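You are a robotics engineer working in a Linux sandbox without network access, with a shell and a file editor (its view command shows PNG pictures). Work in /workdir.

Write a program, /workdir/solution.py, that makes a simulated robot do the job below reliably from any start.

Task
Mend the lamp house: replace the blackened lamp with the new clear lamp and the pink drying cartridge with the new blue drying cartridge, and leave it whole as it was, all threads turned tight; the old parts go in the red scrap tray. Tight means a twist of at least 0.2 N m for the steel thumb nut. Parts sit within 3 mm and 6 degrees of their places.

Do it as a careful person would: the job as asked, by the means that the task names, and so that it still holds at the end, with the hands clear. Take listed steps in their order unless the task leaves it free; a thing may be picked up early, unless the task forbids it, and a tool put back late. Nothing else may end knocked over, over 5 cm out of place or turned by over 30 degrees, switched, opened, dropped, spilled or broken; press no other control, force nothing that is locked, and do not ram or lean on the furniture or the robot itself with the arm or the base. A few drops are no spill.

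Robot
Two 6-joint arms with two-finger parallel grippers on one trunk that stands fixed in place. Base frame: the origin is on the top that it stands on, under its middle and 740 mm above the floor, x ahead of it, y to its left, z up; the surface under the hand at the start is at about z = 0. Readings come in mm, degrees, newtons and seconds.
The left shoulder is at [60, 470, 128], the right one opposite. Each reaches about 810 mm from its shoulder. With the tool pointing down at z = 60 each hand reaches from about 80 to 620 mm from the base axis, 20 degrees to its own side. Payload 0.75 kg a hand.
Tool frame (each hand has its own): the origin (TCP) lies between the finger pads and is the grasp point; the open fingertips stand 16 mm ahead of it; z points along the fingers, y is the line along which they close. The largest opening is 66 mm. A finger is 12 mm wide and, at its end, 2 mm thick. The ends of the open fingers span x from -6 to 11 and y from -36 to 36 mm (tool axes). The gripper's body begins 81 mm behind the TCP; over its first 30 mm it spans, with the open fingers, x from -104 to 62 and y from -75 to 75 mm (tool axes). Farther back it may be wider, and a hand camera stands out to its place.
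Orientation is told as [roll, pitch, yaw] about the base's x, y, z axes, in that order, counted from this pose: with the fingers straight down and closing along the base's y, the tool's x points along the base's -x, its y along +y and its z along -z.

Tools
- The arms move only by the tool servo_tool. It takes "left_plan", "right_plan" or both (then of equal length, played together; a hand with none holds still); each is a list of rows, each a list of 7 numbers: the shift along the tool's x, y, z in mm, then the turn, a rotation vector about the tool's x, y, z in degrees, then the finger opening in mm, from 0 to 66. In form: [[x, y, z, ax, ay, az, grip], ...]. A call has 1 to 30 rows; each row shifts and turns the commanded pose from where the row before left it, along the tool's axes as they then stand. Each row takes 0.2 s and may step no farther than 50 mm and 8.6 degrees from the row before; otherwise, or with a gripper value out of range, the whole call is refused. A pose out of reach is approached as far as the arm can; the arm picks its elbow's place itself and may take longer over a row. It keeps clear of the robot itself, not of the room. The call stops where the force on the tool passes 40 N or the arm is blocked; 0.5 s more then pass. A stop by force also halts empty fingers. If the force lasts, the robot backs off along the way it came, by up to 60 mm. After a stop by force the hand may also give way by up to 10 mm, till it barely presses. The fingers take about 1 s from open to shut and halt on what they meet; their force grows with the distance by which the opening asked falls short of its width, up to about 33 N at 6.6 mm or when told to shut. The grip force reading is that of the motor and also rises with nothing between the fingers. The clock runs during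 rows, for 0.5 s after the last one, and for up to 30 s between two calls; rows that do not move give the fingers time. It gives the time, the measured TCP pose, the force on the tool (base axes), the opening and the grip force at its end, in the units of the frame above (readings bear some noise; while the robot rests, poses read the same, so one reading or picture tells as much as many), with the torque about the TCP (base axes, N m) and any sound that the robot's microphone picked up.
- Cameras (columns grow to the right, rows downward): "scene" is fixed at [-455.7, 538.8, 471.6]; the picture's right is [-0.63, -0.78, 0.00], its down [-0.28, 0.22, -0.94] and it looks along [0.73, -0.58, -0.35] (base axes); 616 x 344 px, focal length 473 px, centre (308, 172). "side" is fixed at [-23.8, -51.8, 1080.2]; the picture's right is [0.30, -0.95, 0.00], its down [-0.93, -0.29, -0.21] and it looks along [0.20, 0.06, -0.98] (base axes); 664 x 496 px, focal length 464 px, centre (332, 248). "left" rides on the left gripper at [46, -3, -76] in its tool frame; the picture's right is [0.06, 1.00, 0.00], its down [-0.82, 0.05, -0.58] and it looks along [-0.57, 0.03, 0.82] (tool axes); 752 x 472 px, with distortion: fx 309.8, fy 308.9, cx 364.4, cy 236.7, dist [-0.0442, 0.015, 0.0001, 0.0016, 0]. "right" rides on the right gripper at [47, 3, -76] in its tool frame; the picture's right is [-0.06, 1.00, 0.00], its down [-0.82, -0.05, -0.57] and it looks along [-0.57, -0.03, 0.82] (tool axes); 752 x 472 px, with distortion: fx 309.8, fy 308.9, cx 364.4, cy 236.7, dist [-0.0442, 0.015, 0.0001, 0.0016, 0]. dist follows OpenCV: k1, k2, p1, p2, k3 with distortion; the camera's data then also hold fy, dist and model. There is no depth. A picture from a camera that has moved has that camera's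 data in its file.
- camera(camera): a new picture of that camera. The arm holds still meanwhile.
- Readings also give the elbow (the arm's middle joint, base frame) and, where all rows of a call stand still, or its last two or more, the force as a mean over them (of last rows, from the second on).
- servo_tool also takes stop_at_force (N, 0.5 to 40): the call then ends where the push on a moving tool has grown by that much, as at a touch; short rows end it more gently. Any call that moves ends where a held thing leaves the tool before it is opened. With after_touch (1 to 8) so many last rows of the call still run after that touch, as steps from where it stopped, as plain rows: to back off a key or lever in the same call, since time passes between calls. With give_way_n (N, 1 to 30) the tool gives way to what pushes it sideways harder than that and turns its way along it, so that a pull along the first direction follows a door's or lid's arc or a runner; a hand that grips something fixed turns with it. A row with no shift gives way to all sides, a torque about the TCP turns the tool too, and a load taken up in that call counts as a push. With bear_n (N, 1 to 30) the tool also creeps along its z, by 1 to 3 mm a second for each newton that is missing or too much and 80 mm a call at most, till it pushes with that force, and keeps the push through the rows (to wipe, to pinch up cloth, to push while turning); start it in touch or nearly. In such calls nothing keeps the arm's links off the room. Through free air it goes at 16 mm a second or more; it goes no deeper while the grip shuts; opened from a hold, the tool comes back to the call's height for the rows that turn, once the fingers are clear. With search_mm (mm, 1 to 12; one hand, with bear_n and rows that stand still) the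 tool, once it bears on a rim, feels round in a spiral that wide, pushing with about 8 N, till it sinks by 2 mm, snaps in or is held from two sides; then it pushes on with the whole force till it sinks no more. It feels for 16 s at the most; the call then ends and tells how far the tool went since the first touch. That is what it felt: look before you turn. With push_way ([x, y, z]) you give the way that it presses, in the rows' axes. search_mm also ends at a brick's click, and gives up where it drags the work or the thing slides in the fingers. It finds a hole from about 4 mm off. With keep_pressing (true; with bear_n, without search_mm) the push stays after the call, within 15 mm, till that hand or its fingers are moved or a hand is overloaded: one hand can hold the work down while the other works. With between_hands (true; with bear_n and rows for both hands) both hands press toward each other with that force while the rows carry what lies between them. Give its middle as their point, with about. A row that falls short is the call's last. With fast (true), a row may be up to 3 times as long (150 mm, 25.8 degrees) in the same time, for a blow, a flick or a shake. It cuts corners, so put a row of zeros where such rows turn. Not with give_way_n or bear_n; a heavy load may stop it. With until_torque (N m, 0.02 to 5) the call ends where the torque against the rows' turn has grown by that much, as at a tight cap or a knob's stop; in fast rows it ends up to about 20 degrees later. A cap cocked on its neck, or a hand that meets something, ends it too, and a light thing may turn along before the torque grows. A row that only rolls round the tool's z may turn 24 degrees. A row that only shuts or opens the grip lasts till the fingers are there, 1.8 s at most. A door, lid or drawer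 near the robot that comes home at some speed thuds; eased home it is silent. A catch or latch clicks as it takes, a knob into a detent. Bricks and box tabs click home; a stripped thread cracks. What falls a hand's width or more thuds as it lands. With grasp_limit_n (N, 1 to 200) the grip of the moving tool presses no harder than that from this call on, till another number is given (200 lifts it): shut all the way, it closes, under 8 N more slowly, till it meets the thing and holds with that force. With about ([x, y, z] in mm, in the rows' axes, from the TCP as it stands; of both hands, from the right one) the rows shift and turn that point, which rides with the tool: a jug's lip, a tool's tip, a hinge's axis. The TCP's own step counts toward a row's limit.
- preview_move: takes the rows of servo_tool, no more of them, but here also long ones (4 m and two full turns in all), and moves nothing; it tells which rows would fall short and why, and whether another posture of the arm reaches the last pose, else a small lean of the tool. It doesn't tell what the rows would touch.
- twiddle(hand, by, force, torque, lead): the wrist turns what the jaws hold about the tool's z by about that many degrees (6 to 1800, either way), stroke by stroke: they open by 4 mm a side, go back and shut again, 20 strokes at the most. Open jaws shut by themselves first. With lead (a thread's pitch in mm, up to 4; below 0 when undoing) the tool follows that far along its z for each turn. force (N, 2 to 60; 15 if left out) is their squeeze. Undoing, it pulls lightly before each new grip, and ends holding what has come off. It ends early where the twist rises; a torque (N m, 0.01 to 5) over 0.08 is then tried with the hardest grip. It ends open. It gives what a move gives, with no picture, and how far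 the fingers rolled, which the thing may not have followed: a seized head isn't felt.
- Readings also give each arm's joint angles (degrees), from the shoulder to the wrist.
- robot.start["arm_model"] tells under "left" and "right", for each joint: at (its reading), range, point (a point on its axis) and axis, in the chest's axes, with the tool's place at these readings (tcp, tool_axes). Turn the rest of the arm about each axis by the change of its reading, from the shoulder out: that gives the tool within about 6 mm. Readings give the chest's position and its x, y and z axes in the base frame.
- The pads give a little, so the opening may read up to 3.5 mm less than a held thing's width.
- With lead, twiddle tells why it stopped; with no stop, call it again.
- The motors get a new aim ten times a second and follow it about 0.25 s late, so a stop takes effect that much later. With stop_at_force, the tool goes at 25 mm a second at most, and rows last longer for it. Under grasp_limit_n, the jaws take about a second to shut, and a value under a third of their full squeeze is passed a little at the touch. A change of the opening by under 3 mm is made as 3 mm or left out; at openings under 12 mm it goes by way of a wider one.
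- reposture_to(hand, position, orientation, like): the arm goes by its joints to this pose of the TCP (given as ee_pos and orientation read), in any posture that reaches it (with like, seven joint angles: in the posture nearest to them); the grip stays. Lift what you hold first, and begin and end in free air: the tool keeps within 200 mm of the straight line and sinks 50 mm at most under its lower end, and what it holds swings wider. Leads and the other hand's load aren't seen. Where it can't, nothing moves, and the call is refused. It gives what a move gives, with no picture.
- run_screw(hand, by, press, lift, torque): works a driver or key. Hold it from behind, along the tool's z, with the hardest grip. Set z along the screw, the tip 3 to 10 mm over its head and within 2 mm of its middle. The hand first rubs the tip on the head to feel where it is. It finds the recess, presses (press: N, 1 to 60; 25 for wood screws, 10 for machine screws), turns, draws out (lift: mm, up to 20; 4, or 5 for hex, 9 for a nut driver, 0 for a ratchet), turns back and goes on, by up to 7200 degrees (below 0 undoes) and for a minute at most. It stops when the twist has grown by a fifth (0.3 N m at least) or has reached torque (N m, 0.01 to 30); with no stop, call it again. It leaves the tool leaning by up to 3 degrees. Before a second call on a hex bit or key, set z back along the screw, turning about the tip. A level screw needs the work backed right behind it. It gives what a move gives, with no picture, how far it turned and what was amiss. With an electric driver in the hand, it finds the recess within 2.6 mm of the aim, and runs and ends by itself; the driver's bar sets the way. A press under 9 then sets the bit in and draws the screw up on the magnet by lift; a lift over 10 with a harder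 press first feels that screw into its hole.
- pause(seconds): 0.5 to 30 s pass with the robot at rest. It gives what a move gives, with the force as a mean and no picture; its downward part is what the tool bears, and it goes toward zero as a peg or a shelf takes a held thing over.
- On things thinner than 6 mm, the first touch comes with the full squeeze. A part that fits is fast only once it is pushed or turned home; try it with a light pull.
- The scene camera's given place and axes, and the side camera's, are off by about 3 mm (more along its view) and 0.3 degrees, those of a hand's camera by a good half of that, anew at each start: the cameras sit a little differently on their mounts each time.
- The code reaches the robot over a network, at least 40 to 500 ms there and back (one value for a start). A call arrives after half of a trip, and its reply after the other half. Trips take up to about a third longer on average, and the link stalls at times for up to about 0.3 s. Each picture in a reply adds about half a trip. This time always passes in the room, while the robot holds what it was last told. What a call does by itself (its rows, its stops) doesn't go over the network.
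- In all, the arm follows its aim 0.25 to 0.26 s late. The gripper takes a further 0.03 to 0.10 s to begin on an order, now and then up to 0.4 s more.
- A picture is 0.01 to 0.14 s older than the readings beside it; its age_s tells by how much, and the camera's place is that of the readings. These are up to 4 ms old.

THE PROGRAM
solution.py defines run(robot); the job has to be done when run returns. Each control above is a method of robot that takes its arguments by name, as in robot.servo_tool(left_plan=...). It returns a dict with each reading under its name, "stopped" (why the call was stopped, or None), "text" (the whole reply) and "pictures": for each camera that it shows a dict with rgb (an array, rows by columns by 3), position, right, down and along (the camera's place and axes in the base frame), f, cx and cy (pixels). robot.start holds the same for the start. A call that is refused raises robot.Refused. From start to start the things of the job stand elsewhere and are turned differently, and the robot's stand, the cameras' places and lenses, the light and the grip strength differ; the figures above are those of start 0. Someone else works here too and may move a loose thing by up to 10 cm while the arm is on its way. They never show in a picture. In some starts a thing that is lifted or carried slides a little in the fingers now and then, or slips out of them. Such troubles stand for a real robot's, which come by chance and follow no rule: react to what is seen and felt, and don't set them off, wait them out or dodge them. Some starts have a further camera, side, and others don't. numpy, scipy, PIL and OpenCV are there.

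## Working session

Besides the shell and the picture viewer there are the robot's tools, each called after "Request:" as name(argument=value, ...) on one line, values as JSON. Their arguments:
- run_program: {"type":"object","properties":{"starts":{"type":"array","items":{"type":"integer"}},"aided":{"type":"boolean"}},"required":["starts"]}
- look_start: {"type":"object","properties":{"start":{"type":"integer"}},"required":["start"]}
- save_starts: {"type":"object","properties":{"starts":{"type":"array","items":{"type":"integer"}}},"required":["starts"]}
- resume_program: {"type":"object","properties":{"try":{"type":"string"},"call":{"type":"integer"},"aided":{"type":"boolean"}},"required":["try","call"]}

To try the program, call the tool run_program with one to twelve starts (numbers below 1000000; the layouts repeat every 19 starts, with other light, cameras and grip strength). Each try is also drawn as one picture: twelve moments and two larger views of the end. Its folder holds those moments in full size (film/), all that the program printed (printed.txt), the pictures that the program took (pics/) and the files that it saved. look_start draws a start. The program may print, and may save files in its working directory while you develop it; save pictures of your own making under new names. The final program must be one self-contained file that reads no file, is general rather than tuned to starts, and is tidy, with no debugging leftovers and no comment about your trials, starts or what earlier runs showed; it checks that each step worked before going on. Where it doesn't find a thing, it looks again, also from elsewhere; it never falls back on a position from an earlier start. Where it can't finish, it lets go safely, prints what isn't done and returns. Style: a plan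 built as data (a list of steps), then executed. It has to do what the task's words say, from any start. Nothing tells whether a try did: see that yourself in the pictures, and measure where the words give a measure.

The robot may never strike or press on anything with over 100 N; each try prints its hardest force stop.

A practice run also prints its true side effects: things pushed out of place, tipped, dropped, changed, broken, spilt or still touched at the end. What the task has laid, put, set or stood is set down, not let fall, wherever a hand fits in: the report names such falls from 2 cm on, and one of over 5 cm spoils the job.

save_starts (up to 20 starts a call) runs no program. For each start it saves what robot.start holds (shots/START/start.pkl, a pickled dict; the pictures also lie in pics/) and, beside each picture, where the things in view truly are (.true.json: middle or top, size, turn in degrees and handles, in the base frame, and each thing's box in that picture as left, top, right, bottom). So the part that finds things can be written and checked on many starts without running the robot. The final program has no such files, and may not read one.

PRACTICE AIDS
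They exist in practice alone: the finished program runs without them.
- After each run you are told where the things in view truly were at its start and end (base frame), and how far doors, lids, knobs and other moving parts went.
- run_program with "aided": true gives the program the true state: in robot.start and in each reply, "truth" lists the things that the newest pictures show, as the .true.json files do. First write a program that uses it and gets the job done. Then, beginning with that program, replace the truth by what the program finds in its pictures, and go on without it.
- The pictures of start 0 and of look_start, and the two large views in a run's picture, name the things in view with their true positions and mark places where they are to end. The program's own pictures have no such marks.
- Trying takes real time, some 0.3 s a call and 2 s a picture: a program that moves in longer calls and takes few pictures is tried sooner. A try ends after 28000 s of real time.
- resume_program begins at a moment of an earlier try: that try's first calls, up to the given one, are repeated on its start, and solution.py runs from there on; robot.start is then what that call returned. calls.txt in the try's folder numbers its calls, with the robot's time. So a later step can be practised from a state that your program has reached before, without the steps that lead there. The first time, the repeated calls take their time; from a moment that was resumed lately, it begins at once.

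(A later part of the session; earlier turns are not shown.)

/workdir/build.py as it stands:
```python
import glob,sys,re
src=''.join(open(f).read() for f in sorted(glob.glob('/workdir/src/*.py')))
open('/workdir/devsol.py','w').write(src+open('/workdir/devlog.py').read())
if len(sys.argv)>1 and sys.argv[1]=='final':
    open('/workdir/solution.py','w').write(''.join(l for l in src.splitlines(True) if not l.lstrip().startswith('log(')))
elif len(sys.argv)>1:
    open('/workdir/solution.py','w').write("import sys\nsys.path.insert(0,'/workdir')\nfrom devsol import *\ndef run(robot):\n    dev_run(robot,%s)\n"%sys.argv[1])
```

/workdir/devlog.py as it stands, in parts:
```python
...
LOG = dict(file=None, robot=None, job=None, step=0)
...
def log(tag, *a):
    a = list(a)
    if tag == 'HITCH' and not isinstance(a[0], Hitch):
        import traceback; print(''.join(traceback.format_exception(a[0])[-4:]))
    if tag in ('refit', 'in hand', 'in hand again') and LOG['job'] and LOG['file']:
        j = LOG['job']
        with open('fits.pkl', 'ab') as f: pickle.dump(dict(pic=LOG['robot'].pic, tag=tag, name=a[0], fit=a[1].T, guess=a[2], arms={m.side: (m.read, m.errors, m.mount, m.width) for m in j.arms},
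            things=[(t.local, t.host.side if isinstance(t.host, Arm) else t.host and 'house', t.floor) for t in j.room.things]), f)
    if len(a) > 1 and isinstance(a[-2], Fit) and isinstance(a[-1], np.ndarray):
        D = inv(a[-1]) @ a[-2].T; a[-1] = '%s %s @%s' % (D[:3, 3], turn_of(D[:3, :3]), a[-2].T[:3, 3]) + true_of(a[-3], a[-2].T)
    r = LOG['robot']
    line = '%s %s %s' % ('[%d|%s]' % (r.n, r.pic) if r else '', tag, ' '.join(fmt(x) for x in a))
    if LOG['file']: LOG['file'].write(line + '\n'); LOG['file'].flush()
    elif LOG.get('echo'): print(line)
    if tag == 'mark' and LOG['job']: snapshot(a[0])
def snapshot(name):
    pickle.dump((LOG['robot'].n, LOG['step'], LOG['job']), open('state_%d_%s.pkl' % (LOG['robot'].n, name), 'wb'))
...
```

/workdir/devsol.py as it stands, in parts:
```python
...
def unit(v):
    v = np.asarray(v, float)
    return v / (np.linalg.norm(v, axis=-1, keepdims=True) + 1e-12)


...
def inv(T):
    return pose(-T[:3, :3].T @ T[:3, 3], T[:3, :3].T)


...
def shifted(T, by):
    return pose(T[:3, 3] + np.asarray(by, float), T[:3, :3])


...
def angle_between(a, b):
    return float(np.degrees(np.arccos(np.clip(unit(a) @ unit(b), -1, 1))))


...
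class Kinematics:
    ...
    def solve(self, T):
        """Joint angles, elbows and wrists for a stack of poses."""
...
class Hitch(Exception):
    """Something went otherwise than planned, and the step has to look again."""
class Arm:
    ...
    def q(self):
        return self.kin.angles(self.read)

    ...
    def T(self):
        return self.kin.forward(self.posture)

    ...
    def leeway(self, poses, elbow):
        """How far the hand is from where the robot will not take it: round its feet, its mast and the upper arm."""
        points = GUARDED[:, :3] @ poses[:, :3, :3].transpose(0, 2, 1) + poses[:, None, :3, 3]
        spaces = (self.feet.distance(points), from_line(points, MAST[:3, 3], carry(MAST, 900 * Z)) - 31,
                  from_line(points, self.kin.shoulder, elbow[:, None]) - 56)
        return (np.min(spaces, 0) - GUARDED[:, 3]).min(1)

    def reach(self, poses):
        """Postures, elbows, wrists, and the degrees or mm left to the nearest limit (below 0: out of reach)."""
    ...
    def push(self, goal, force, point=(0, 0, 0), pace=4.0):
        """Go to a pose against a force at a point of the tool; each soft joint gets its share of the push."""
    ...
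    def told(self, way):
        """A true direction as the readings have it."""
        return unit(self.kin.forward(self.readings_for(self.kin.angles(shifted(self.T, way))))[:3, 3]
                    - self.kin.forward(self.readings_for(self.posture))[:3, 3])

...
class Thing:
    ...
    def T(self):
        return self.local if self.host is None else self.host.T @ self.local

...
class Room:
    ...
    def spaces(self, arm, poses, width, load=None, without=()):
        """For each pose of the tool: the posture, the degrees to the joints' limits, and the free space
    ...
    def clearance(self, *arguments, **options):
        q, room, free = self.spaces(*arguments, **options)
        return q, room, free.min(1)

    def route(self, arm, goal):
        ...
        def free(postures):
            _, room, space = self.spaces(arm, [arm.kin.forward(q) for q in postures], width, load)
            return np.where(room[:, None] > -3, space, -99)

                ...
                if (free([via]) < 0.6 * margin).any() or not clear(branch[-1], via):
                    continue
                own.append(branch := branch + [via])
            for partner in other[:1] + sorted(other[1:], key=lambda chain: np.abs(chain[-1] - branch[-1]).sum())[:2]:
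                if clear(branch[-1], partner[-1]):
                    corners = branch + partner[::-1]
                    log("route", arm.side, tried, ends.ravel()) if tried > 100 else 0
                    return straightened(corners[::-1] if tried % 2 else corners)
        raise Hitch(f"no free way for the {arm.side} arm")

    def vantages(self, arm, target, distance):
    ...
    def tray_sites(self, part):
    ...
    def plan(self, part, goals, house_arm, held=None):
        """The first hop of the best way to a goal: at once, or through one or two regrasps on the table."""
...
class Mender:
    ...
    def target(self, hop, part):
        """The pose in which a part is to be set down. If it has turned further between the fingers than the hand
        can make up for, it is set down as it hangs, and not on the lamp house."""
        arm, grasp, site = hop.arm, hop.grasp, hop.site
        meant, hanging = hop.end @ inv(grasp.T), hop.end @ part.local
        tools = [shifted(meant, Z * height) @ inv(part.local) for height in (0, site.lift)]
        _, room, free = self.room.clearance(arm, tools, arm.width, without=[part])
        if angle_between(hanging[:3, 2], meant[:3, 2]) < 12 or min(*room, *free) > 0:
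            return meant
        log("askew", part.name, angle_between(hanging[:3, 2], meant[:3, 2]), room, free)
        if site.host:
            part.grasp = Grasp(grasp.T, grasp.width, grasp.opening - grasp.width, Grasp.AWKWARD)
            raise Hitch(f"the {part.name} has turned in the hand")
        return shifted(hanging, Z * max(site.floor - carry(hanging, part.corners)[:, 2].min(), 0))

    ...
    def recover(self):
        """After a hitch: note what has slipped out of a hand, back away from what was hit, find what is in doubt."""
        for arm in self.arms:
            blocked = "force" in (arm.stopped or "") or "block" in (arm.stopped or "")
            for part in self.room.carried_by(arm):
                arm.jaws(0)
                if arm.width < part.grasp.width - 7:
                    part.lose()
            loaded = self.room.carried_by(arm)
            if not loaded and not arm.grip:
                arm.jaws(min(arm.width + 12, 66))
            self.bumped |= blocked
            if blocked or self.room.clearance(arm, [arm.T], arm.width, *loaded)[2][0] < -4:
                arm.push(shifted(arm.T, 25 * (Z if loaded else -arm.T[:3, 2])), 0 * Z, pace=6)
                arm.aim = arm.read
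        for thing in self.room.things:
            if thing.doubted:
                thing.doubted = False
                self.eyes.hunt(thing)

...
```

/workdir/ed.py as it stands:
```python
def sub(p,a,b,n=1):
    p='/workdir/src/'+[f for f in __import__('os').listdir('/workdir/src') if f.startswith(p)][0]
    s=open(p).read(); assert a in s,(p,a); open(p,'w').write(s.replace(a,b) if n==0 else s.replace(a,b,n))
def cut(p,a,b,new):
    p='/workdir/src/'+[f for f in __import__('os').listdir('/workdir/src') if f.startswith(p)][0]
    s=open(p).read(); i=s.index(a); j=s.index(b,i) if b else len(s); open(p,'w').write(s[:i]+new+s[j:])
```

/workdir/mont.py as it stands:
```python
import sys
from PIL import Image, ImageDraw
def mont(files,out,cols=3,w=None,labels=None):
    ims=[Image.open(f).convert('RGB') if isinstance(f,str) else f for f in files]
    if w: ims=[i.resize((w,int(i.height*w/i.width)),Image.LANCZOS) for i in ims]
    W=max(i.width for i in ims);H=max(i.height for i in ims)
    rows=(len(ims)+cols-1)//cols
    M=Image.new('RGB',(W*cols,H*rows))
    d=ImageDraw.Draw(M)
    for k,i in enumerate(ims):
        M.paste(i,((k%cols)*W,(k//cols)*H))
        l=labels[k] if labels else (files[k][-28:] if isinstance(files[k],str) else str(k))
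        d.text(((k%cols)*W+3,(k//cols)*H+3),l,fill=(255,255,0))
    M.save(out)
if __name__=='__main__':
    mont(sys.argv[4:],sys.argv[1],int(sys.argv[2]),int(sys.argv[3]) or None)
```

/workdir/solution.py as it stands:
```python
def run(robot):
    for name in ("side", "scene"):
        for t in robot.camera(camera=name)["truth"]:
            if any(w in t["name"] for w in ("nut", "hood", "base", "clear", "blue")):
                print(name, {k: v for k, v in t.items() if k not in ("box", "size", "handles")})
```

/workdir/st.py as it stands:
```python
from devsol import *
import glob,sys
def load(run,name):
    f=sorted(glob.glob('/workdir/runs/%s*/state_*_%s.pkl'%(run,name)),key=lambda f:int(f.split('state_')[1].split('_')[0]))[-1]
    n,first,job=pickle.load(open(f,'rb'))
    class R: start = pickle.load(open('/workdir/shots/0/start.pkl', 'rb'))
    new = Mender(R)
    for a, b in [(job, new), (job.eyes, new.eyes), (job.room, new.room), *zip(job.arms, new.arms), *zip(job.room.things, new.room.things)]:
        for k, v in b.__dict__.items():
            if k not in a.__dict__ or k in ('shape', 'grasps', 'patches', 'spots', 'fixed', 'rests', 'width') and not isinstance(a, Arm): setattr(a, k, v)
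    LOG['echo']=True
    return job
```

Request:
resume_program(try="runs/080_start172", call=750, aided=true)

```text
start 172: the program ran to its end; ended at 1456 s after 2 calls; force stops 0; side effects: none; picture: runs/081_start172/film.png
truly, at the start (base frame, mm): lamp house base middle [185.0, 109.0, 52.0], turned -24.0 degrees; lamp hood middle [188.0, 114.0, 75.0], turned -24.0 degrees; blue drying cartridge middle [63.0, -77.0, 10.0], turned -68.0 degrees; clear lamp middle [159.0, -95.0, 14.0], turned 153.0 degrees; steel thumb nut middle [144.0, 133.0, 104.0], turned -24.0 degrees; steel thumb nut middle [231.0, 95.0, 104.0], turned -24.0 degrees; lamp scrap top [80.0, -240.0, 4.0], turned -90.0 degrees; leaflet middle [437.0, -71.0, 133.0], turned -88.0 degrees; spares holder middle [230.0, -240.0, 10.0], turned -90.0 degrees; red scrap tray middle [80.0, -240.0, 15.0], turned -90.0 degrees
truly, at the end (base frame, mm): lamp house base middle [191.0, 118.0, 52.0], turned -19.0 degrees; lamp hood middle [193.0, 123.0, 75.0], turned -19.0 degrees; steel thumb nut middle [147.0, 138.0, 105.0], turned 127.0 degrees; steel thumb nut middle [238.0, 107.0, 105.0], turned 83.0 degrees; blackened lamp middle [77.0, -202.0, 18.0], turned 171.0 degrees; pink drying cartridge middle [82.0, -275.0, 14.0], turned 0.0 degrees; lamp scrap top [80.0, -240.0, 4.0], turned -90.0 degrees; spares holder middle [230.0, -240.0, 10.0], turned -90.0 degrees; red scrap tray middle [80.0, -240.0, 15.0], turned -90.0 degrees
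side {'name': 'lamp house base', 'centre': [191.0, 118.0, 52.0], 'yaw': -19.0, 'tilt': 0, 'foot_top_z': [0.0, 105.0]}
side {'name': 'lamp hood', 'centre': [193.0, 123.0, 75.0], 'yaw': -19.0, 'tilt': 0, 'foot_top_z': [30.0, 120.0]}
side {'name': 'blue drying cartridge', 'centre': [213.0, 115.0, 54.0], 'yaw': -8.0, 'tilt': 0, 'foot_top_z': [30.0, 78.0]}
side {'name': 'clear lamp', 'centre': [177.0, 128.0, 59.0], 'yaw': 150.0, 'tilt': 0, 'foot_top_z': [31.0, 87.0]}
side {'name': 'steel thumb nut', 'centre': [147.0, 138.0, 105.0], 'yaw': 127.0, 'tilt': 0, 'foot_top_z': [96.0, 113.0]}
side {'name': 'steel thumb nut', 'centre': [238.0, 107.0, 105.0], 'yaw': 83.0, 'tilt': 0, 'foot_top_z': [96.0, 113.0]}
scene {'name': 'lamp house base', 'centre': [191.0, 118.0, 52.0], 'yaw': -19.0, 'tilt': 0, 'foot_top_z': [0.0, 105.0]}
scene {'name': 'lamp hood', 'centre': [193.0, 123.0, 75.0], 'yaw': -19.0, 'tilt': 0, 'foot_top_z': [30.0, 120.0]}
scene {'name': 'steel thumb nut', 'centre': [147.0, 138.0, 105.0], 'yaw': 127.0, 'tilt': 0, 'foot_top_z': [96.0, 113.0]}
scene {'name': 'steel thumb nut', 'centre': [238.0, 107.0, 105.0], 'yaw': 83.0, 'tilt': 0, 'foot_top_z': [96.0, 113.0]}
```

View /workdir/runs/080_start172/film.png

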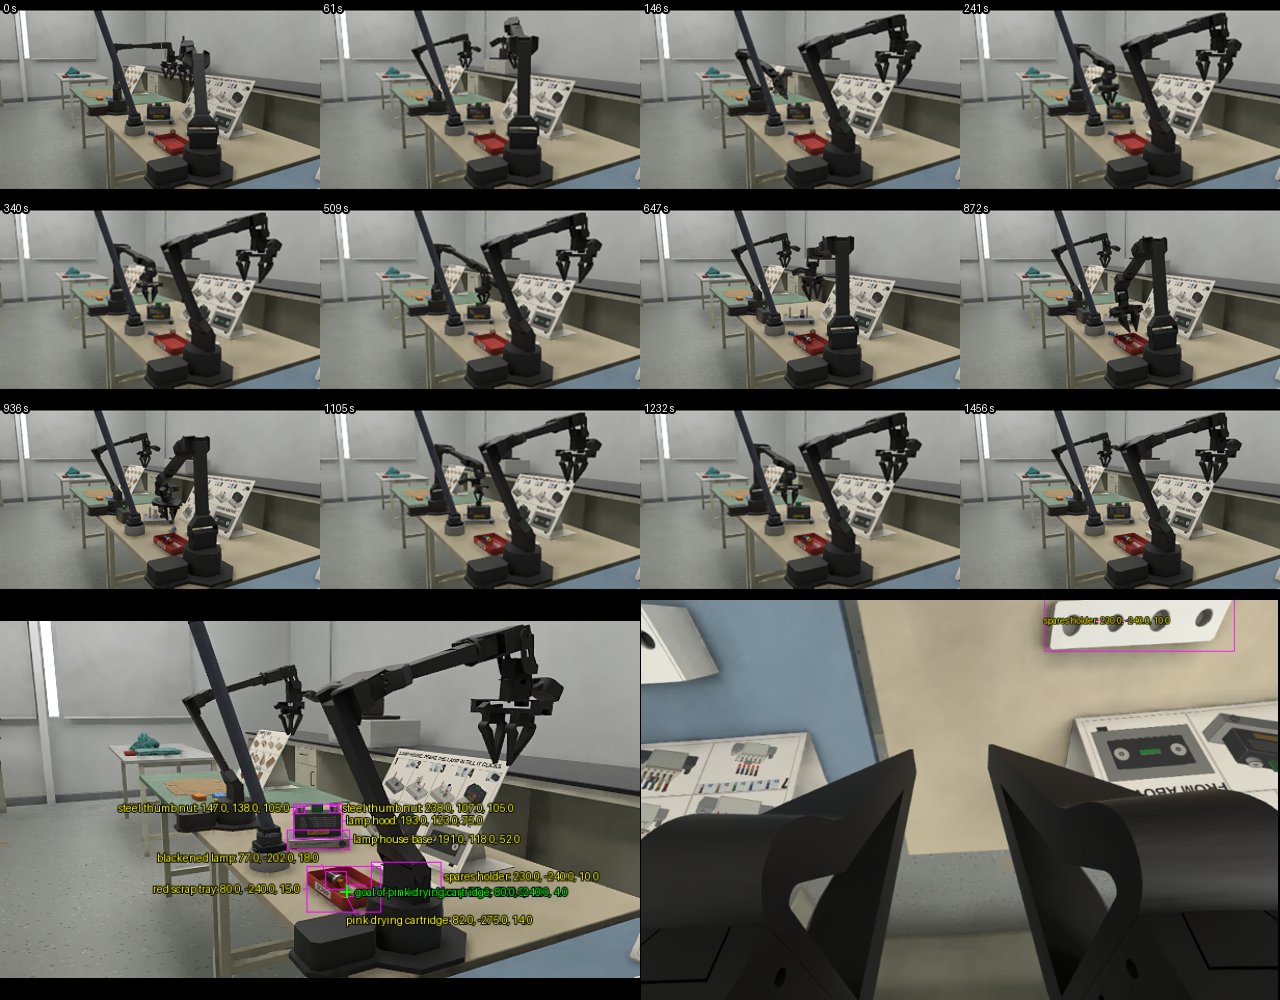

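```bash
cd /workdir && cp final_v3.py solution.py && awk '{d=$2-p; p=$2; if (d>22) print $1, $2, $4, d}' runs/080_start170/calls.txt | tr '\n' ';'; echo; for s in $(seq 170 181); do echo -n "$s:$(tail -1 runs/080_start$s/calls.txt | cut -d' ' -f1) "; done; echo; awk '$4=="camera"{n++} {print $1,$2,$4}' runs/080_start170/calls.txt | sed -n '330,372p' | tr '\n' ';'
```

```text
38 119.2 servo_tool 36.2;
170:714 171:701 172:750 173:766 174:694 175:819 176:761 177:717 178:770 179:744 180:760 181:679 
330 720.3 servo_tool;331 721.9 servo_tool;332 722.0 camera;333 723.9 servo_tool;334 725.1 servo_tool;335 726.7 servo_tool;336 728.3 servo_tool;337 729.8 servo_tool;338 731.2 servo_tool;339 732.8 servo_tool;340 734.4 servo_tool;341 736.8 servo_tool;342 737.0 camera;343 737.3 camera;344 737.5 camera;345 745.4 servo_tool;346 752.1 servo_tool;347 754.0 servo_tool;348 754.1 camera;349 755.8 servo_tool;350 757.2 servo_tool;351 758.7 servo_tool;352 758.8 camera;353 760.9 servo_tool;354 762.1 servo_tool;355 762.2 camera;356 763.7 servo_tool;357 765.0 servo_tool;358 766.2 servo_tool;359 767.4 servo_tool;360 767.5 camera;361 769.4 servo_tool;362 771.2 servo_tool;363 771.4 camera;364 777.1 servo_tool;365 778.7 servo_tool;366 778.8 camera;367 781.1 servo_tool;368 781.3 camera;369 783.3 servo_tool;370 784.5 servo_tool;371 785.7 servo_tool;372 787.0 servo_tool;
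```

```bash
cd /workdir && awk '{d=$2-p; p=$2; if ($1>225 && $1<330) printf "%s:%s%.0f ", $1, substr($4,1,1), d}' runs/080_start170/calls.txt; echo; ls runs/080_start170/pics | grep png | awk -F_ '$1>=225 && $1<=345' | sort -n | tr '\n' ' '
```

```text
226:s1 227:s2 228:c0 229:s2 230:s1 231:s1 232:c0 233:s2 234:s3 235:c0 236:s6 237:s2 238:c0 239:s2 240:s1 241:s1 242:s2 243:s1 244:s1 245:s2 246:s1 247:s2 248:c0 249:s2 250:s2 251:c0 252:c1 253:c0 254:s7 255:s2 256:c0 257:s2 258:s1 259:s1 260:c0 261:s2 262:c0 263:s2 264:s2 265:s1 266:s2 267:s3 268:s3 269:s3 270:s3 271:s3 272:s3 273:s3 274:s2 275:s2 276:c0 277:s9 278:c0 279:c0 280:c1 281:s10 282:c0 283:c0 284:c1 285:s9 286:c0 287:c0 288:c1 289:s9 290:c0 291:c0 292:c7 293:s10 294:c0 295:c0 296:c7 297:s8 298:s2 299:s2 300:c0 301:s2 302:s2 303:s2 304:s1 305:s2 306:s2 307:s2 308:c0 309:c0 310:c0 311:s10 312:s2 313:s3 314:s2 315:c0 316:c1 317:c0 318:s11 319:s2 320:c0 321:s2 322:s1 323:s1 324:c0 325:s2 326:c0 327:s2 328:s2 329:c0 
233_left.png 237_left.png 240_left.png 251_left.png 252_scene.png 253_side.png 256_left.png 260_left.png 264_left.png 267_left.png 271_left.png 281_left.png 284_left.png 285_scene.png 286_side.png 289_left.png 293_left.png 295_left.png 310_left.png 312_scene.png 313_side.png 314_left.png 316_scene.png 317_side.png 318_left.png 320_scene.png 321_side.png 322_left.png 324_scene.png 325_side.png 326_left.png 328_scene.png 329_side.png 330_left.png 334_left.png 342_left.png 343_scene.png 344_side.png 
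```

```bash
cd /workdir && python3 mont.py v/b.png 3 700 runs/080_start170/pics/{313_side,312_scene,310_left,330_left,334_left,344_side}.png
```

```text
(no output)
```

View /workdir/v/b.png

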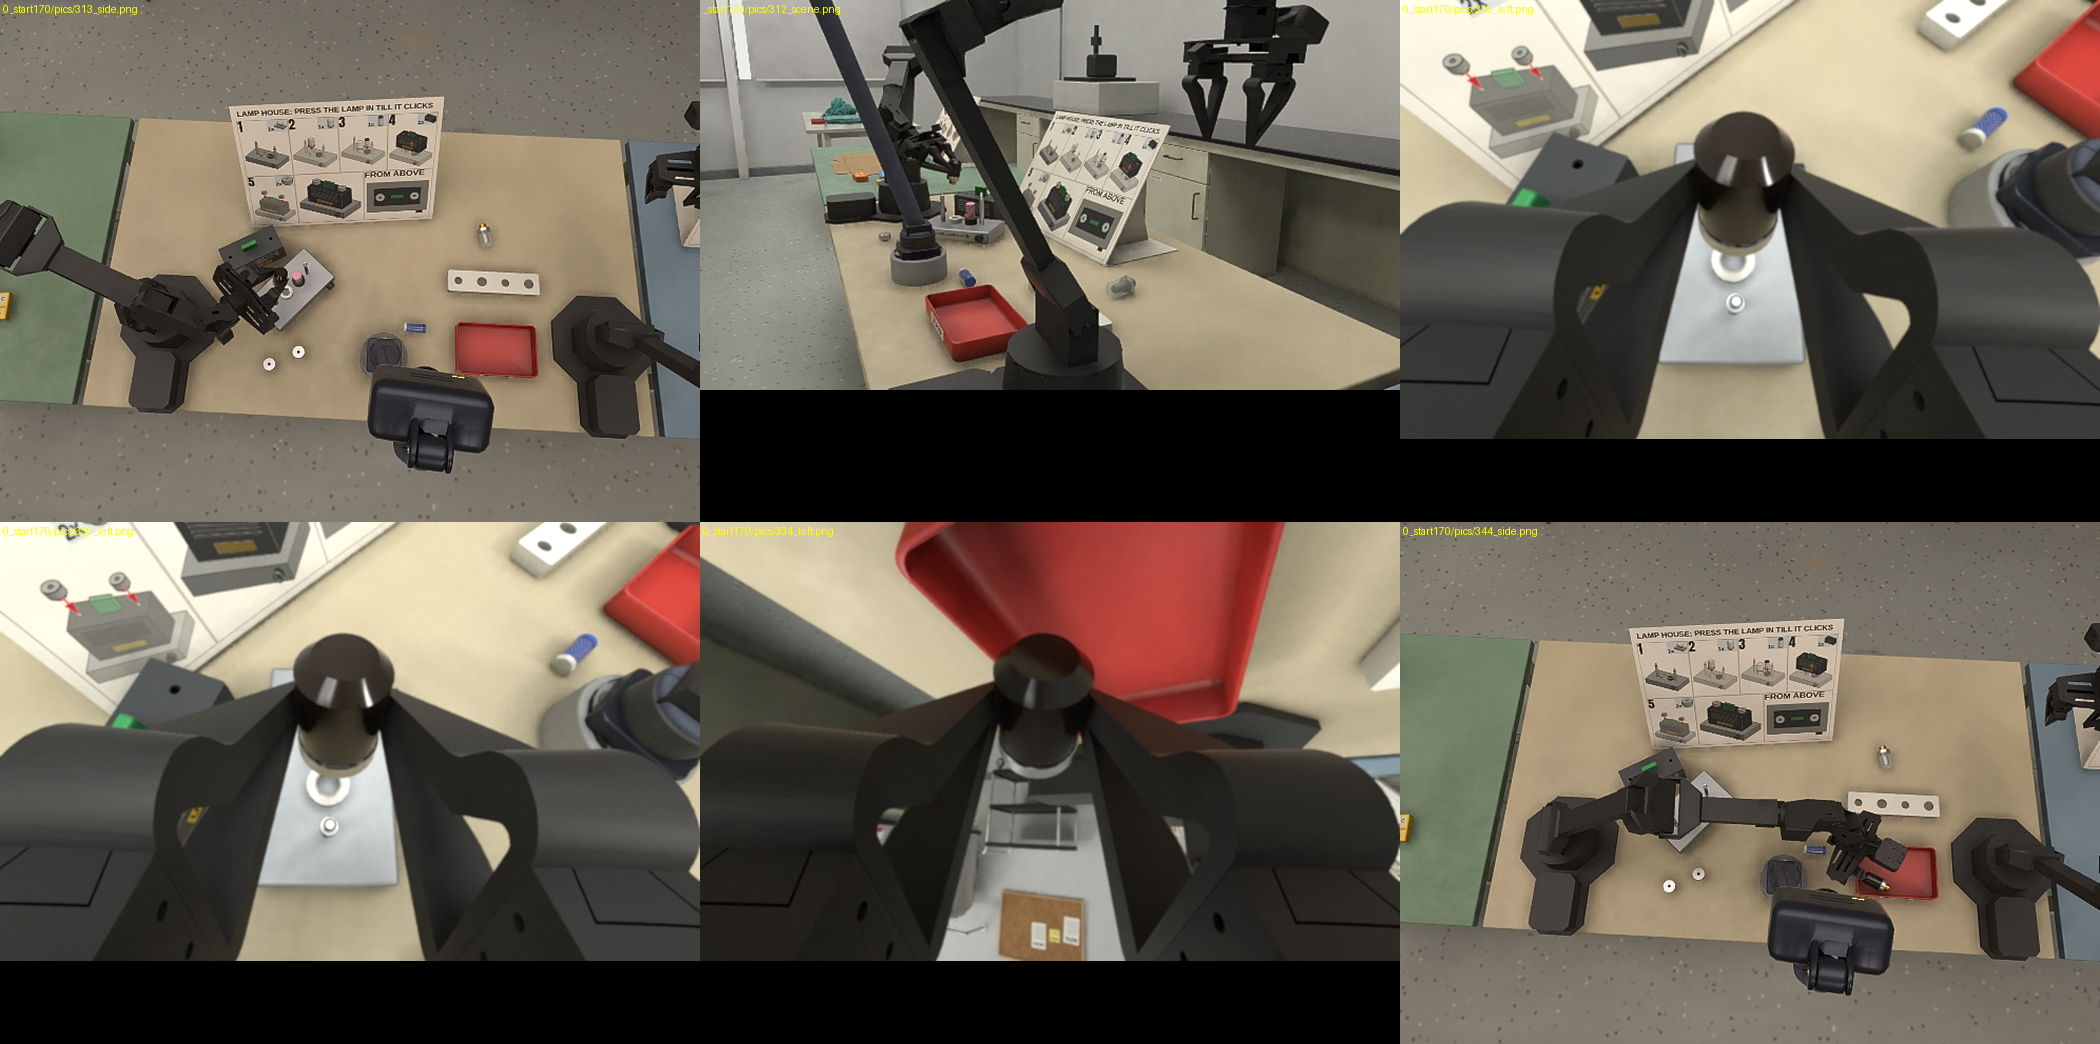

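```bash
cd /workdir && python3 - <<'EOF'
s=open('devlog.py').read()
s=s.replace("    if tag == 'mark' and LOG['job']: snapshot(a[0])","    if tag == 'mark' and LOG['job']: snapshot(a[0])\n    if tag == 'HITCH' and LOG['job'] and LOG['file']: snapshot('hitch')")
open('devlog.py','w').write(s)
EOF
python3 build.py "stop=10"
```

```text
(no output)
```

Request:
run_program(starts=[170,151], aided=true)

```text
start 170: the program ran to its end; ended at 700 s after 336 calls; force stops 0; side effects: lamp bulb old is still touched; picture: runs/082_start170/film.png
truly, at the start (base frame, mm): lamp house base middle [136.0, 196.0, 52.0], turned -44.0 degrees; lamp hood middle [139.0, 199.0, 75.0], turned -44.0 degrees; blue drying cartridge middle [70.0, -67.0, 10.0], turned 89.0 degrees; clear lamp middle [291.0, -225.0, 14.0], turned -87.0 degrees; steel thumb nut middle [105.0, 233.0, 104.0], turned -44.0 degrees; steel thumb nut middle [174.0, 166.0, 104.0], turned -44.0 degrees; lamp scrap top [30.0, -240.0, 4.0], turned -90.0 degrees; spares holder middle [180.0, -240.0, 10.0], turned -90.0 degrees; leaflet middle [405.0, 114.0, 133.0], turned -84.0 degrees; leaflet middle [389.0, -890.0, 133.0], turned -90.0 degrees
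truly, at the end (base frame, mm): lamp house base middle [138.0, 199.0, 52.0], turned -43.0 degrees; lamp hood middle [214.0, 299.0, 45.0], turned 120.0 degrees; blue drying cartridge middle [70.0, -67.0, 10.0], turned 89.0 degrees; clear lamp middle [291.0, -225.0, 14.0], turned -87.0 degrees; steel thumb nut middle [-25.0, 241.0, 9.0], turned -91.0 degrees; steel thumb nut middle [5.0, 182.0, 9.0], turned 90.0 degrees; blackened lamp middle [11.0, -147.0, 247.0], turned -105.0 degrees; pink drying cartridge middle [157.0, 189.0, 54.0], turned -43.0 degrees; lamp scrap top [30.0, -240.0, 4.0], turned -90.0 degrees; red scrap tray middle [30.0, -240.0, 15.0], turned -90.0 degrees; spares holder middle [180.0, -240.0, 10.0], turned -90.0 degrees
put the blackened lamp in the tray: a pose is out of the left arm's reach
put the blackened lamp in the tray: no free way for the left arm
put the blackened lamp in the tray: no free way for the left arm
put the blackened lamp in the tray: no free way for the left arm
put the blackened lamp in the tray: no free way for the left arm
put the blackened lamp in the tray: no free way for the left arm
put the blackened lamp in the tray: no free way for the left arm
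put the blackened lamp in the tray: no free way for the left arm
FAILED 9 put the blackened lamp in the tray
calls 336 wall 753 cpu 138

start 151: the program ran to its end; ended at 682 s after 287 calls; force stops 0; side effects: none; picture: runs/082_start151/film.png
truly, at the start (base frame, mm): lamp house base middle [136.0, 196.0, 52.0], turned -44.0 degrees; lamp hood middle [139.0, 199.0, 75.0], turned -44.0 degrees; blue drying cartridge middle [70.0, -67.0, 10.0], turned 89.0 degrees; clear lamp middle [291.0, -225.0, 14.0], turned -87.0 degrees; steel thumb nut middle [105.0, 233.0, 104.0], turned -44.0 degrees; steel thumb nut middle [174.0, 166.0, 104.0], turned -44.0 degrees; lamp scrap top [30.0, -240.0, 4.0], turned -90.0 degrees; leaflet middle [405.0, 114.0, 133.0], turned -84.0 degrees; spares holder middle [180.0, -240.0, 10.0], turned -90.0 degrees; leaflet middle [389.0, -890.0, 133.0], turned -90.0 degrees
truly, at the end (base frame, mm): lamp house base middle [137.0, 198.0, 52.0], turned -44.0 degrees; lamp hood middle [216.0, 300.0, 45.0], turned 120.0 degrees; blue drying cartridge middle [70.0, -67.0, 10.0], turned 89.0 degrees; clear lamp middle [291.0, -225.0, 14.0], turned -87.0 degrees; steel thumb nut middle [-26.0, 242.0, 9.0], turned -92.0 degrees; steel thumb nut middle [5.0, 181.0, 9.0], turned -103.0 degrees; blackened lamp middle [6.0, -197.0, 18.0], turned -34.0 degrees; pink drying cartridge middle [155.0, 187.0, 54.0], turned -44.0 degrees; lamp scrap top [30.0, -240.0, 4.0], turned -90.0 degrees; red scrap tray middle [30.0, -240.0, 15.0], turned -90.0 degrees; spares holder middle [180.0, -240.0, 10.0], turned -90.0 degrees
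calls 287 wall 630 cpu 80
```

```bash
cd /workdir && sed -n '/STEP 9/,$p' runs/082_start170/log.txt | grep -v "work\|twist" | cut -c1-210 | head -48; echo; sed -n '/STEP 9/,$p' runs/082_start151/log.txt | grep "plan\|route\|set down\|short" | cut -c1-200; ls runs/082_start170/*hitch*
```

```text
[267|301] STEP 9 put the blackened lamp in the tray cpu 79 wall 549
[269|303] plan blackened lamp left g55 c1.0->[  -6. -229.   18.]T 8.83
[272|306] refit lamp house fit 0.69/281 [ 0.8 -1.2  0.3] [ 0.1  0.2 -0.2] @[136.9 200.6   0.3]
[272|306] refit hood fit 0.98/144 [-1.4 -0.3  0.4] [-0.4  0.3 -0.2] @[210.4 299.4   0.4] T:err[-4.   0.4  0.4] tilt 0.5/0
[272|306] refit thumb nut fit 0.00/0 [0. 0. 0.] [0. 0. 0.] @[-29.3 240.4   0. ] T:err[-4.3 -0.6 -0.5] tilt 0.0/0
[272|306] refit thumb nut fit 0.00/0 [0. 0. 0.] [0. 0. 0.] @[  1.1 181.7   0. ] T:err[-3.9 -0.3 -0.5] tilt 0.0/0
[272|306] approach 13.64 14.41
[276|310] refit lamp house fit 0.76/292 [-0.8  0.3  1. ] [0.1 0.3 0. ] @[136.5 201.3   1. ]
[285|319] refit lamp house fit 0.71/267 [-0.1 -0.   1.4] [ 0.2  0.3 -0. ] @[136.4 201.3   1.4]
[285|319] miss [ 0.7  0.1 -0.1]
[286|319] grip blackened lamp 26.60
[293|319] ! heard: pop 
[297|332] in hand blackened lamp fit 0.92/155 [ 5.1 -0.1 -0.2] [-0.3 -9.  -0. ] @[119.9 218.  117.9] T:err[-4.9  0.8  0.5] tilt 9.1/9
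[300|332] short 7.05 [-0.1  7.8 -0.2]
[301|337] in hand blackened lamp fit 0.85/142 [ 0.1  0.  -0.6] [-0.1 -1.   0. ] @[  -7.5 -229.8   61.4] T:err[-1.8 -0.4 -1.9] tilt 90.6/90
[301|337] refit tray fit 0.92/83 [ 2.4  1.2 -1.5] [ 0.1 -0.  -0. ] @[  28.9 -242.7   -1.5]
[301|337] HITCH a pose is out of the left arm's reach
[305|341] plan blackened lamp left g55 c1.0->[  -5. -231.   17.]T 6.21
[306|342] in hand blackened lamp fit 0.82/136 [-0.  -0.   0.1] [ 0.1  0.2 -0. ] @[  -8.6 -223.6   74.4] T:err[-2.8 -0.2 -2.5] tilt 89.7/89
[306|342] HITCH no free way for the left arm
[310|346] plan blackened lamp left g55 c1.0->[  -5. -231.   17.]T 8.21
[311|347] in hand blackened lamp fit 0.83/138 [ 0.3  0.  -0.2] [ 0.1 -0.7 -0. ] @[  -8.9 -218.1   96.4] T:err[-3.3 -0.6 -1.8] tilt 90.3/89
[311|347] HITCH no free way for the left arm
[315|351] plan blackened lamp left g55 c1.0->[  -5. -231.   17.]T 10.21
[316|352] in hand blackened lamp fit 0.83/137 [ 0.1  0.1 -0.3] [ 0.2 -0.5 -0. ] @[  -7.  -213.6  130.6] T:err[-2.7 -0.9 -2.3] tilt 91.8/90
[316|352] HITCH no free way for the left arm
[320|356] plan blackened lamp left g55 c1.0->[  -5. -231.   17.]T 12.21
[321|357] in hand blackened lamp fit 0.71/119 [-0.1  0.1 -0.2] [ 0.3  0.1 -0. ] @[  -6.9 -205.5  163.4] T:err[-2.9 -1.7 -3.9] tilt 92.6/91
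[321|357] HITCH no free way for the left arm
[325|361] plan blackened lamp left g55 c1.0->[  -5. -231.   17.]T 14.21
[326|362] in hand blackened lamp fit 0.77/128 [-0.2 -0.1  0.6] [-0.2  1.1  0. ] @[  -6.7 -195.3  190.5] T:err[-3.8 -0.6 -4.4] tilt 91.9/91
[326|362] HITCH no free way for the left arm
[330|366] plan blackened lamp left g55 c1.0->[  -5. -231.   17.]T 16.21
[331|367] in hand blackened lamp fit 0.87/142 [ 0.8  0.  -0.2] [ 0.1 -0.5 -0. ] @[  -5.5 -184.1  222. ] T:err[-2.8 -1.2 -4.6] tilt 93.2/92
[331|367] HITCH no free way for the left arm
[335|371] plan blackened lamp left g55 c1.0->[  -5. -231.   17.]T 18.21
[336|372] in hand blackened lamp fit 0.88/144 [0.2 0.  0. ] [-0.  -0.2 -0. ] @[  -5.7 -173.7  245.6] T:err[-4.  -1.8 -3.2] tilt 93.7/92
[336|372] HITCH no free way for the left arm

[254|288] plan blackened lamp left g55 c1.0->[  -6. -228.   18.]T 8.92
[276|309] short 8.13 [ -0.4 -13.8  -2.5]
[277|309] short 8.49 [ 0.3  1.  -4.9]
[282|309] set down blackened lamp 0.66 p[  12.3 -198.    25.2] w26.2 F[-0.7 -2.8  1.1] M[0.11, -0.03, 0.02] 
runs/082_start170/state_301_hitch.pkl
runs/082_start170/state_306_hitch.pkl
runs/082_start170/state_311_hitch.pkl
runs/082_start170/state_316_hitch.pkl
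runs/082_start170/state_321_hitch.pkl
runs/082_start170/state_326_hitch.pkl
runs/082_start170/state_331_hitch.pkl
runs/082_start170/state_336_hitch.pkl
```

```bash
cd /workdir && sed -n '1,/^class Arm/p' src/c_kin.py
```

```text
# ------------------------------------------------------------------ the arms

PAD, BRACKET, MAST = 3.0, (-84, 0, -122), pose((3, 0, 71), turn(Y * -18))

# Spheres (centre in the tool's frame, radius) that the robot keeps away from its own body.
GUARDED = np.array([(x, side * y, z, radius) for x, y, z, radius in ((2, 33, 3, 1), (1, 37, -32, 12), (-1, 45, -76, 21))
                    for side in (-1, 1)] + [(49, 0, -87, 0), (-93, 0, -117, 10), (7, 0, -141, 26)], float)


def signed_angle(a, b, axis):
    def dot(u, v):
        return (u * v).sum(-1)
    return np.degrees(np.arctan2(dot(np.cross(a, b), axis), dot(a, b) - dot(a, axis) * dot(b, axis)))


class Kinematics:
    """Waist, shoulder, elbow and ball wrist, with sizes and ranges from the arm's model."""

    JOINTS = [0, 1, 3, 4, 5, 6]

    def __init__(self, model, chest):
        points = carry(chest, np.array(model["point"], float)[self.JOINTS])
        axes = np.array(model["axis"], float)[self.JOINTS] @ chest[:3, :3].T
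        tool = chest @ pose(model["tcp"], squared(np.array(model["tool_axes"], float).T))
        self.shoulder, elbow, wrist = points[[1, 2, 4]]
        self.upper, self.fore = np.linalg.norm(elbow - self.shoulder), np.linalg.norm(wrist - elbow)
        self.hand = np.linalg.norm(tool[:3, 3] - wrist)
        pitch, fore = np.cross(Z, wrist - self.shoulder), wrist - elbow
        ways = [Z, pitch, pitch, fore, np.cross(fore, tool[:3, 2]), tool[:3, 2]]
        signs = np.sign((axes * ways).sum(1))[:, None]
        travel = (np.array(model["range"], float) - np.array(model["at"], float)[:, None])[self.JOINTS]
        self.range = np.sort(self.solve(tool[None])[0].T + signs * travel, axis=1)

    def solve(self, T):
        """Joint angles, elbows and wrists for a stack of poses."""
        wrist = T[:, :3, 3] - self.hand * T[:, :3, 2]
        way = wrist - self.shoulder
        span = np.linalg.norm(way, axis=1)
        ahead = unit(way * [1, 1, 0])
        pitch = np.cross(Z, ahead)
        lift = np.arccos(np.clip((self.upper ** 2 + span ** 2 - self.fore ** 2) / (2 * self.upper * span), -1, 1))
        lean = (np.arccos(way[:, 2] / span) - lift)[:, None]
        upper = np.sin(lean) * ahead + np.cos(lean) * Z
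        elbow = self.shoulder + self.upper * upper
        fore, tool_z = unit(wrist - elbow), T[:, :3, 2]
        hinge = unit(np.cross(fore, tool_z))
        angles = np.stack([np.degrees(np.arctan2(ahead[:, 1], ahead[:, 0])), np.degrees(lean[:, 0]),
                           signed_angle(upper, fore, pitch), signed_angle(pitch, hinge, fore),
                           signed_angle(fore, tool_z, hinge), signed_angle(hinge, T[:, :3, 1], tool_z)], 1)
        return angles, elbow, wrist

    def angles(self, T):
        return self.solve(T[None])[0][0]

    def forward(self, q):
        R = turn(Z * q[0]) @ turn(Y * q[1])
        p = self.shoulder + self.upper * R[:, 2]
        R = R @ turn(Y * q[2])
        p = p + self.fore * R[:, 2]
        R = R @ turn(Z * q[3]) @ turn(Y * q[4]) @ turn(Z * q[5])
        return pose(p + self.hand * R[:, 2], R)

    def leg(self, qa, qb, pace=35.0):
        """Poses on the straight way between two postures, a row apart; the last joint never passes its ends."""
        a, b = (self.forward(np.r_[q[:5], 0]) for q in (qa, qb))
        distance, angle = gap(a, b)
        n = int(np.ceil(max(distance / pace, (angle + abs(qb[5] - qa[5])) / min(pace, 8.0), 1e-6)))
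        return [between(a, b, t) @ pose(R=turn(Z * (qa[5] + t * (qb[5] - qa[5])))) for t in (np.arange(n) + 1) / n]

    def bent(self, q, errors):
        """The true joint angles: the readings, plus their offsets, plus the sag under gravity."""
        fore = np.sin(np.radians(q[1] + q[2]))
        lever = np.sin(np.radians(q[1])) + fore
        return q + errors[:6] + np.array([0, errors[6] * lever, errors[7] * fore, 0, 0, 0])


def finger_shape(width):
    """The outlines of both fingers in the tool's frame."""
    shape = Shape(1.0)
    for side in (-1, 1):
        def at(x, out, z):
            return x, side * (width / 2 + out), z
        shape.line(at(7.3, 0, 16.1), at(-0.5, 0, 16.1), (0, -side, 1), "dark")
        shape.line(at(-2.2, 0.15, 14.1), at(-15.9, 3.9, -23.9), (-1, -side, 0), "dark")
        shape.line(at(8.7, 3.1, 14.1), at(13.3, 13.0, -8.9), (1, 0, 1), "dark")
    return shape


def finger_hulls(width):
    """Convex bodies that cover each finger, in the tool's frame."""
    blade = [(8.3, 0, 16.1), (-1.5, 0, 16.1), (8.3, 2.3, 16.1), (19.5, 5, -40), (19.5, 26, -40),
             (-27, 7, -55), (-27, 30, -55)]
    root = [(21, 5, -32), (21, 40, -32), (21, 5, -62), (21, 40, -62), (-10, 7, -60), (-10, 40, -60)]
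    return [(np.array(hull, float) + (0, width / 2, 0)) * (1, side, 1) for hull in (blade, root) for side in (-1, 1)]


def hand_spheres(width):
    """Centres and radii, with a margin, of spheres that cover the fingers and the hand."""
    rows = []
    for z in (15, 10, 4, -4, -14, -25, -36, -47, -59, -72):
        back = min(16 - z, 56)
        inner, outer = 1 + 0.09 * back, 1.5 + (0.42 * back if z > -30 else 38)
        xs, ys = (-1 - 0.36 * back, 3, 7.5 + 0.2 * back), np.linspace(inner, outer, 2 + int(outer / 16))
        rows += [(x, side * (width / 2 + y), z, 1 + 0.06 * back) for side, x, y in product((-1, 1), xs, ys)]
    rows += [(x, y, -93, 19) for x in (-23, 0, 23) for y in np.linspace(-63, 63, 7)]
    rows += [(54, 0, -86, 19), (-84, 0, -122, 32), (-52, 0, -122, 32), (-95, 12, -111, 17), (-95, -12, -111, 17)]
    return np.array(rows + [(0, 0, z, 47) for z in (-130, -165, -200)], float)


class Hitch(Exception):
    """Something went otherwise than planned, and the step has to look again."""


class Arm:
```

```bash
cd /workdir && cat > t36.py <<'EOF'
from st import *
def ld(f):
    import shutil; shutil.copy(f, f.replace('_hitch','_tmp')); j=load('082_start170','tmp'); os.remove(f.replace('_hitch','_tmp')); return j
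def limits(a,T):
    poses=np.reshape(T,(-1,4,4)); q,elbow,wrist=a.kin.solve(poses); told=q-a.errors[:6]
    return q[0], np.array([np.minimum(told-a.kin.range[:,0],a.kin.range[:,1]-told).min(1)-4, np.minimum(q[:,2],told[:,2])-13, told[:,4]-14,110-np.abs(told[:,3]), a.leeway(poses,elbow)+2]).ravel()
for n in (301,306,311,336):
    job=ld('runs/082_start170/state_%d_hitch.pkl'%n); r=job.room; a=job.arms[0]; p=r.old_lamp
    print(n,'now',*limits(a,a.T), r.spaces(a,[a.T],a.width,p)[2], 'range',a.kin.range.T.round().tolist() if n==301 else '')
    r.slack=0; hop=r.plan(p,r.tray_sites(p),job.hand,(a,p.grasp)); T=job.target(hop,p)
    print('  hop.end',*limits(a,hop.end), 'hang angle', angle_between((hop.end@p.local)[:3,2],(hop.end@inv(hop.grasp.T))[:3,2]))
    for h in (0,22,50):
        G=shifted(T,Z*h)@inv(p.local); print('  goal',h,*limits(a,G), r.spaces(a,[G],a.width,p)[2])
EOF
python3 t36.py
```

```text
301 now [-90.7  75.5   6.  -12.3  75.9  28.9] [ 1.6 -7.  59.6 97.7 66. ] [[-99. -99.]] range [[-175.0, -93.0, -9.0, -175.0, -105.0, -175.0], [175.0, 81.0, 167.0, 175.0, 126.0, 175.0]]
 plan blackened lamp left g55 c1.0->[  -5. -231.   17.]T 6.21
  hop.end [-89.1  65.4  37.7 -22.9  48.2  41.6] [11.7 24.7 31.8 87.1 66. ] hang angle 9.901288359305978
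  goal 0 [-90.6  75.3  14.6 -12.6  68.2  31.1] [ 1.8  1.6 51.9 97.5 66. ] [[ 1.5 12.7]]
  goal 22 [-90.6  76.3   8.4 -12.2  73.3  30. ] [ 0.8 -4.6 56.9 97.9 66. ] [[-99. -99.]]
  goal 50 [-90.6  77.9   0.  -11.8  80.   28.5] [ -0.8 -13.   63.6  98.2  66. ] [[-99. -99.]]
306 now [-90.7  75.    4.2 -12.5  79.1  28.3] [ 2.1 -8.8 62.7 97.6 66. ] [[-99. -99.]] range 
 plan blackened lamp left g55 c1.0->[  -5. -231.   17.]T 8.21
  hop.end [-89.1  65.4  37.7 -22.9  48.2  41.6] [11.7 24.7 31.8 87.1 66. ] hang angle 9.700876682557752
  goal 0 [-90.6  75.1  15.2 -12.8  67.8  31.4] [ 2.   2.2 51.4 97.3 66. ] [[ 1.5 13.2]]
  goal 22 [-90.6  75.8   9.4 -12.4  72.6  30.2] [ 1.3 -3.6 56.3 97.7 66. ] [[ 4.5 15.8]]
  goal 50 [-90.6  77.9   0.  -12.   79.8  28.6] [ -0.8 -13.   63.5  98.1  66. ] [[-99. -99.]]
311 now [-90.7  73.8   2.3 -12.5  82.3  27.2] [  3.3 -10.7  65.9  97.6  66. ] [[-99. -99.]] range 
 plan blackened lamp left g55 c1.0->[  -5. -231.   17.]T 10.21
  hop.end [-89.1  65.4  37.7 -22.9  48.2  41.6] [11.7 24.7 31.8 87.1 66. ] hang angle 10.40756744460562
  goal 0 [-90.7  76.6  11.8 -12.2  70.1  30.8] [ 0.5 -1.2 53.8 97.9 66. ] [[ 1.5 11. ]]
  goal 22 [-90.7  80.4   0.  -11.7  78.   29.1] [ -3.3 -13.   61.6  98.3  66. ] [[-99. -99.]]
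  goal 50 [-90.7  77.8   0.  -11.6  80.5  28.6] [ -0.7 -13.   64.1  98.4  66. ] [[-99. -99.]]
336 now [-90.8  60.4   0.1 -11.8  93.7  23. ] [  5.7 -12.9  77.3  98.3  57.9] [[-99. -99.]] range 
 plan blackened lamp left g55 c1.0->[  -5. -231.   17.]T 20.21
  hop.end [-89.1  65.4  37.7 -22.9  48.2  41.6] [11.7 24.7 31.8 87.1 66. ] hang angle 10.54665078012968
  goal 0 [-90.6  77.2  10.7 -12.2  70.8  31.1] [-0.1 -2.3 54.4 97.8 66. ] [[ 1.5 10.5]]
  goal 22 [-90.6  80.5   0.  -11.8  78.1  29.5] [ -3.4 -13.   61.8  98.3  66. ] [[-99. -99.]]
  goal 50 [-90.6  77.9   0.  -11.7  80.6  28.9] [ -0.8 -13.   64.3  98.4  66. ] [[-99. -99.]]
```

```bash
cd /workdir && python3 - <<'EOF'
from ed import sub
sub('g', '''        if angle_between(hanging[:3, 2], meant[:3, 2]) < 12 or min(*room, *free) > 0:
            return meant
''', '''        slight = angle_between(hanging[:3, 2], meant[:3, 2]) < 12
        if min(*room, *free) > 0 or (slight and min(room) > (-3 if site.host else 0)):
            return meant
''')
sub('g', '''            if blocked or self.room.clearance(arm, [arm.T], arm.width, *loaded)[2][0] < -4:
                arm.push(shifted(arm.T, 25 * (Z if loaded else -arm.T[:3, 2])), 0 * Z, pace=6)
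                arm.aim = arm.read
''', '''            _, room, free = self.room.clearance(arm, [arm.T], arm.width, *loaded)
            if blocked or room[0] < -2.5 or free[0] < -4:
                back, inward = Z if loaded else -arm.T[:3, 2], unit((arm.kin.shoulder - arm.T[:3, 3]) * (1, 1, 0))
                poses = [shifted(arm.T, 25 * (back + share * inward)) for share in (0, 0.5, -0.5, 1, -1)]
                arm.push(poses[np.argmax(np.minimum(arm.reach(poses)[3], 1))], 0 * Z, pace=6)
                arm.aim = arm.read
''')
sub('e', '''        raise Hitch(f"no free way for the {arm.side} arm")
''', '''        arm.stalls.append(goal)
        raise Hitch(f"no free way for the {arm.side} arm")
''')
EOF
python3 build.py && python3 t36.py | cut -c1-150 | head -14; cat >> devlog.py <<'EOF'
def recovering(job): job.recover()
EOF
python3 build.py "stop=10,state='/workdir/runs/082_start170/state_301_hitch.pkl',fix=recovering,n=301"
```

```text
301 now [-90.7  75.5   6.  -12.3  75.9  28.9] [ 1.6 -7.  59.6 97.7 66. ] [[-99. -99.]] range [[-175.0, -93.0, -9.0, -175.0, -105.0, -175.0], [175.0, 8
 plan blackened lamp left g55 c1.0->[  -5. -231.   17.]T 6.21
 askew blackened lamp 9.90 [  1.6 -13. ] [  6.7 -99. ]
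  hop.end [-89.1  65.4  37.7 -22.9  48.2  41.6] [11.7 24.7 31.8 87.1 66. ] hang angle 9.901288359305978
  goal 0 [-89.1  65.   37.2 -22.6  49.   41.2] [12.1 24.2 32.6 87.4 66. ] [[ 2.8 24.9]]
  goal 22 [-89.1  63.7  35.5 -21.7  51.8  39.7] [13.4 22.5 35.5 88.4 66. ] [[ 8.7 30. ]]
  goal 50 [-89.1  62.5  32.3 -20.5  55.9  37.7] [14.6 19.3 39.5 89.5 66. ] [[31.8 35. ]]
306 now [-90.7  75.    4.2 -12.5  79.1  28.3] [ 2.1 -8.8 62.7 97.6 66. ] [[-99. -99.]] range 
 plan blackened lamp left g55 c1.0->[  -5. -231.   17.]T 8.21
 askew blackened lamp 9.70 [  2. -13.] [  6.6 -99. ]
  hop.end [-89.1  65.4  37.7 -22.9  48.2  41.6] [11.7 24.7 31.8 87.1 66. ] hang angle 9.700876682557752
  goal 0 [-89.1  65.   37.3 -22.7  49.   41.2] [12.1 24.3 32.6 87.4 66. ] [[ 2.9 24.8]]
  goal 22 [-89.1  63.7  35.5 -21.7  51.8  39.7] [13.4 22.5 35.5 88.4 66. ] [[ 8.5 30. ]]
  goal 50 [-89.1  62.5  32.3 -20.5  55.9  37.7] [14.6 19.3 39.5 89.5 66. ] [[31.7 35. ]]
```

Request:
resume_program(try="runs/082_start170", call=301, aided=true)

```text
start 170: the program ran to its end; ended at 643 s after 16 calls; force stops 0; side effects: none; picture: runs/083_start170/film.png
truly, at the start (base frame, mm): lamp house base middle [136.0, 196.0, 52.0], turned -44.0 degrees; lamp hood middle [139.0, 199.0, 75.0], turned -44.0 degrees; blue drying cartridge middle [70.0, -67.0, 10.0], turned 89.0 degrees; clear lamp middle [291.0, -225.0, 14.0], turned -87.0 degrees; steel thumb nut middle [105.0, 233.0, 104.0], turned -44.0 degrees; steel thumb nut middle [174.0, 166.0, 104.0], turned -44.0 degrees; lamp scrap top [30.0, -240.0, 4.0], turned -90.0 degrees; spares holder middle [180.0, -240.0, 10.0], turned -90.0 degrees; leaflet middle [405.0, 114.0, 133.0], turned -84.0 degrees; leaflet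 middle [389.0, -890.0, 133.0], turned -90.0 degrees
truly, at the end (base frame, mm): lamp house base middle [138.0, 199.0, 52.0], turned -43.0 degrees; lamp hood middle [214.0, 299.0, 45.0], turned 120.0 degrees; blue drying cartridge middle [70.0, -67.0, 10.0], turned 89.0 degrees; clear lamp middle [291.0, -225.0, 14.0], turned -87.0 degrees; steel thumb nut middle [-25.0, 241.0, 9.0], turned -91.0 degrees; steel thumb nut middle [5.0, 182.0, 9.0], turned 90.0 degrees; blackened lamp middle [2.0, -193.0, 18.0], turned -32.0 degrees; lamp scrap top [30.0, -240.0, 4.0], turned -90.0 degrees; red scrap tray middle [30.0, -240.0, 15.0], turned -90.0 degrees; spares holder middle [180.0, -240.0, 10.0], turned -90.0 degrees
calls 317 wall 19 cpu 2
```

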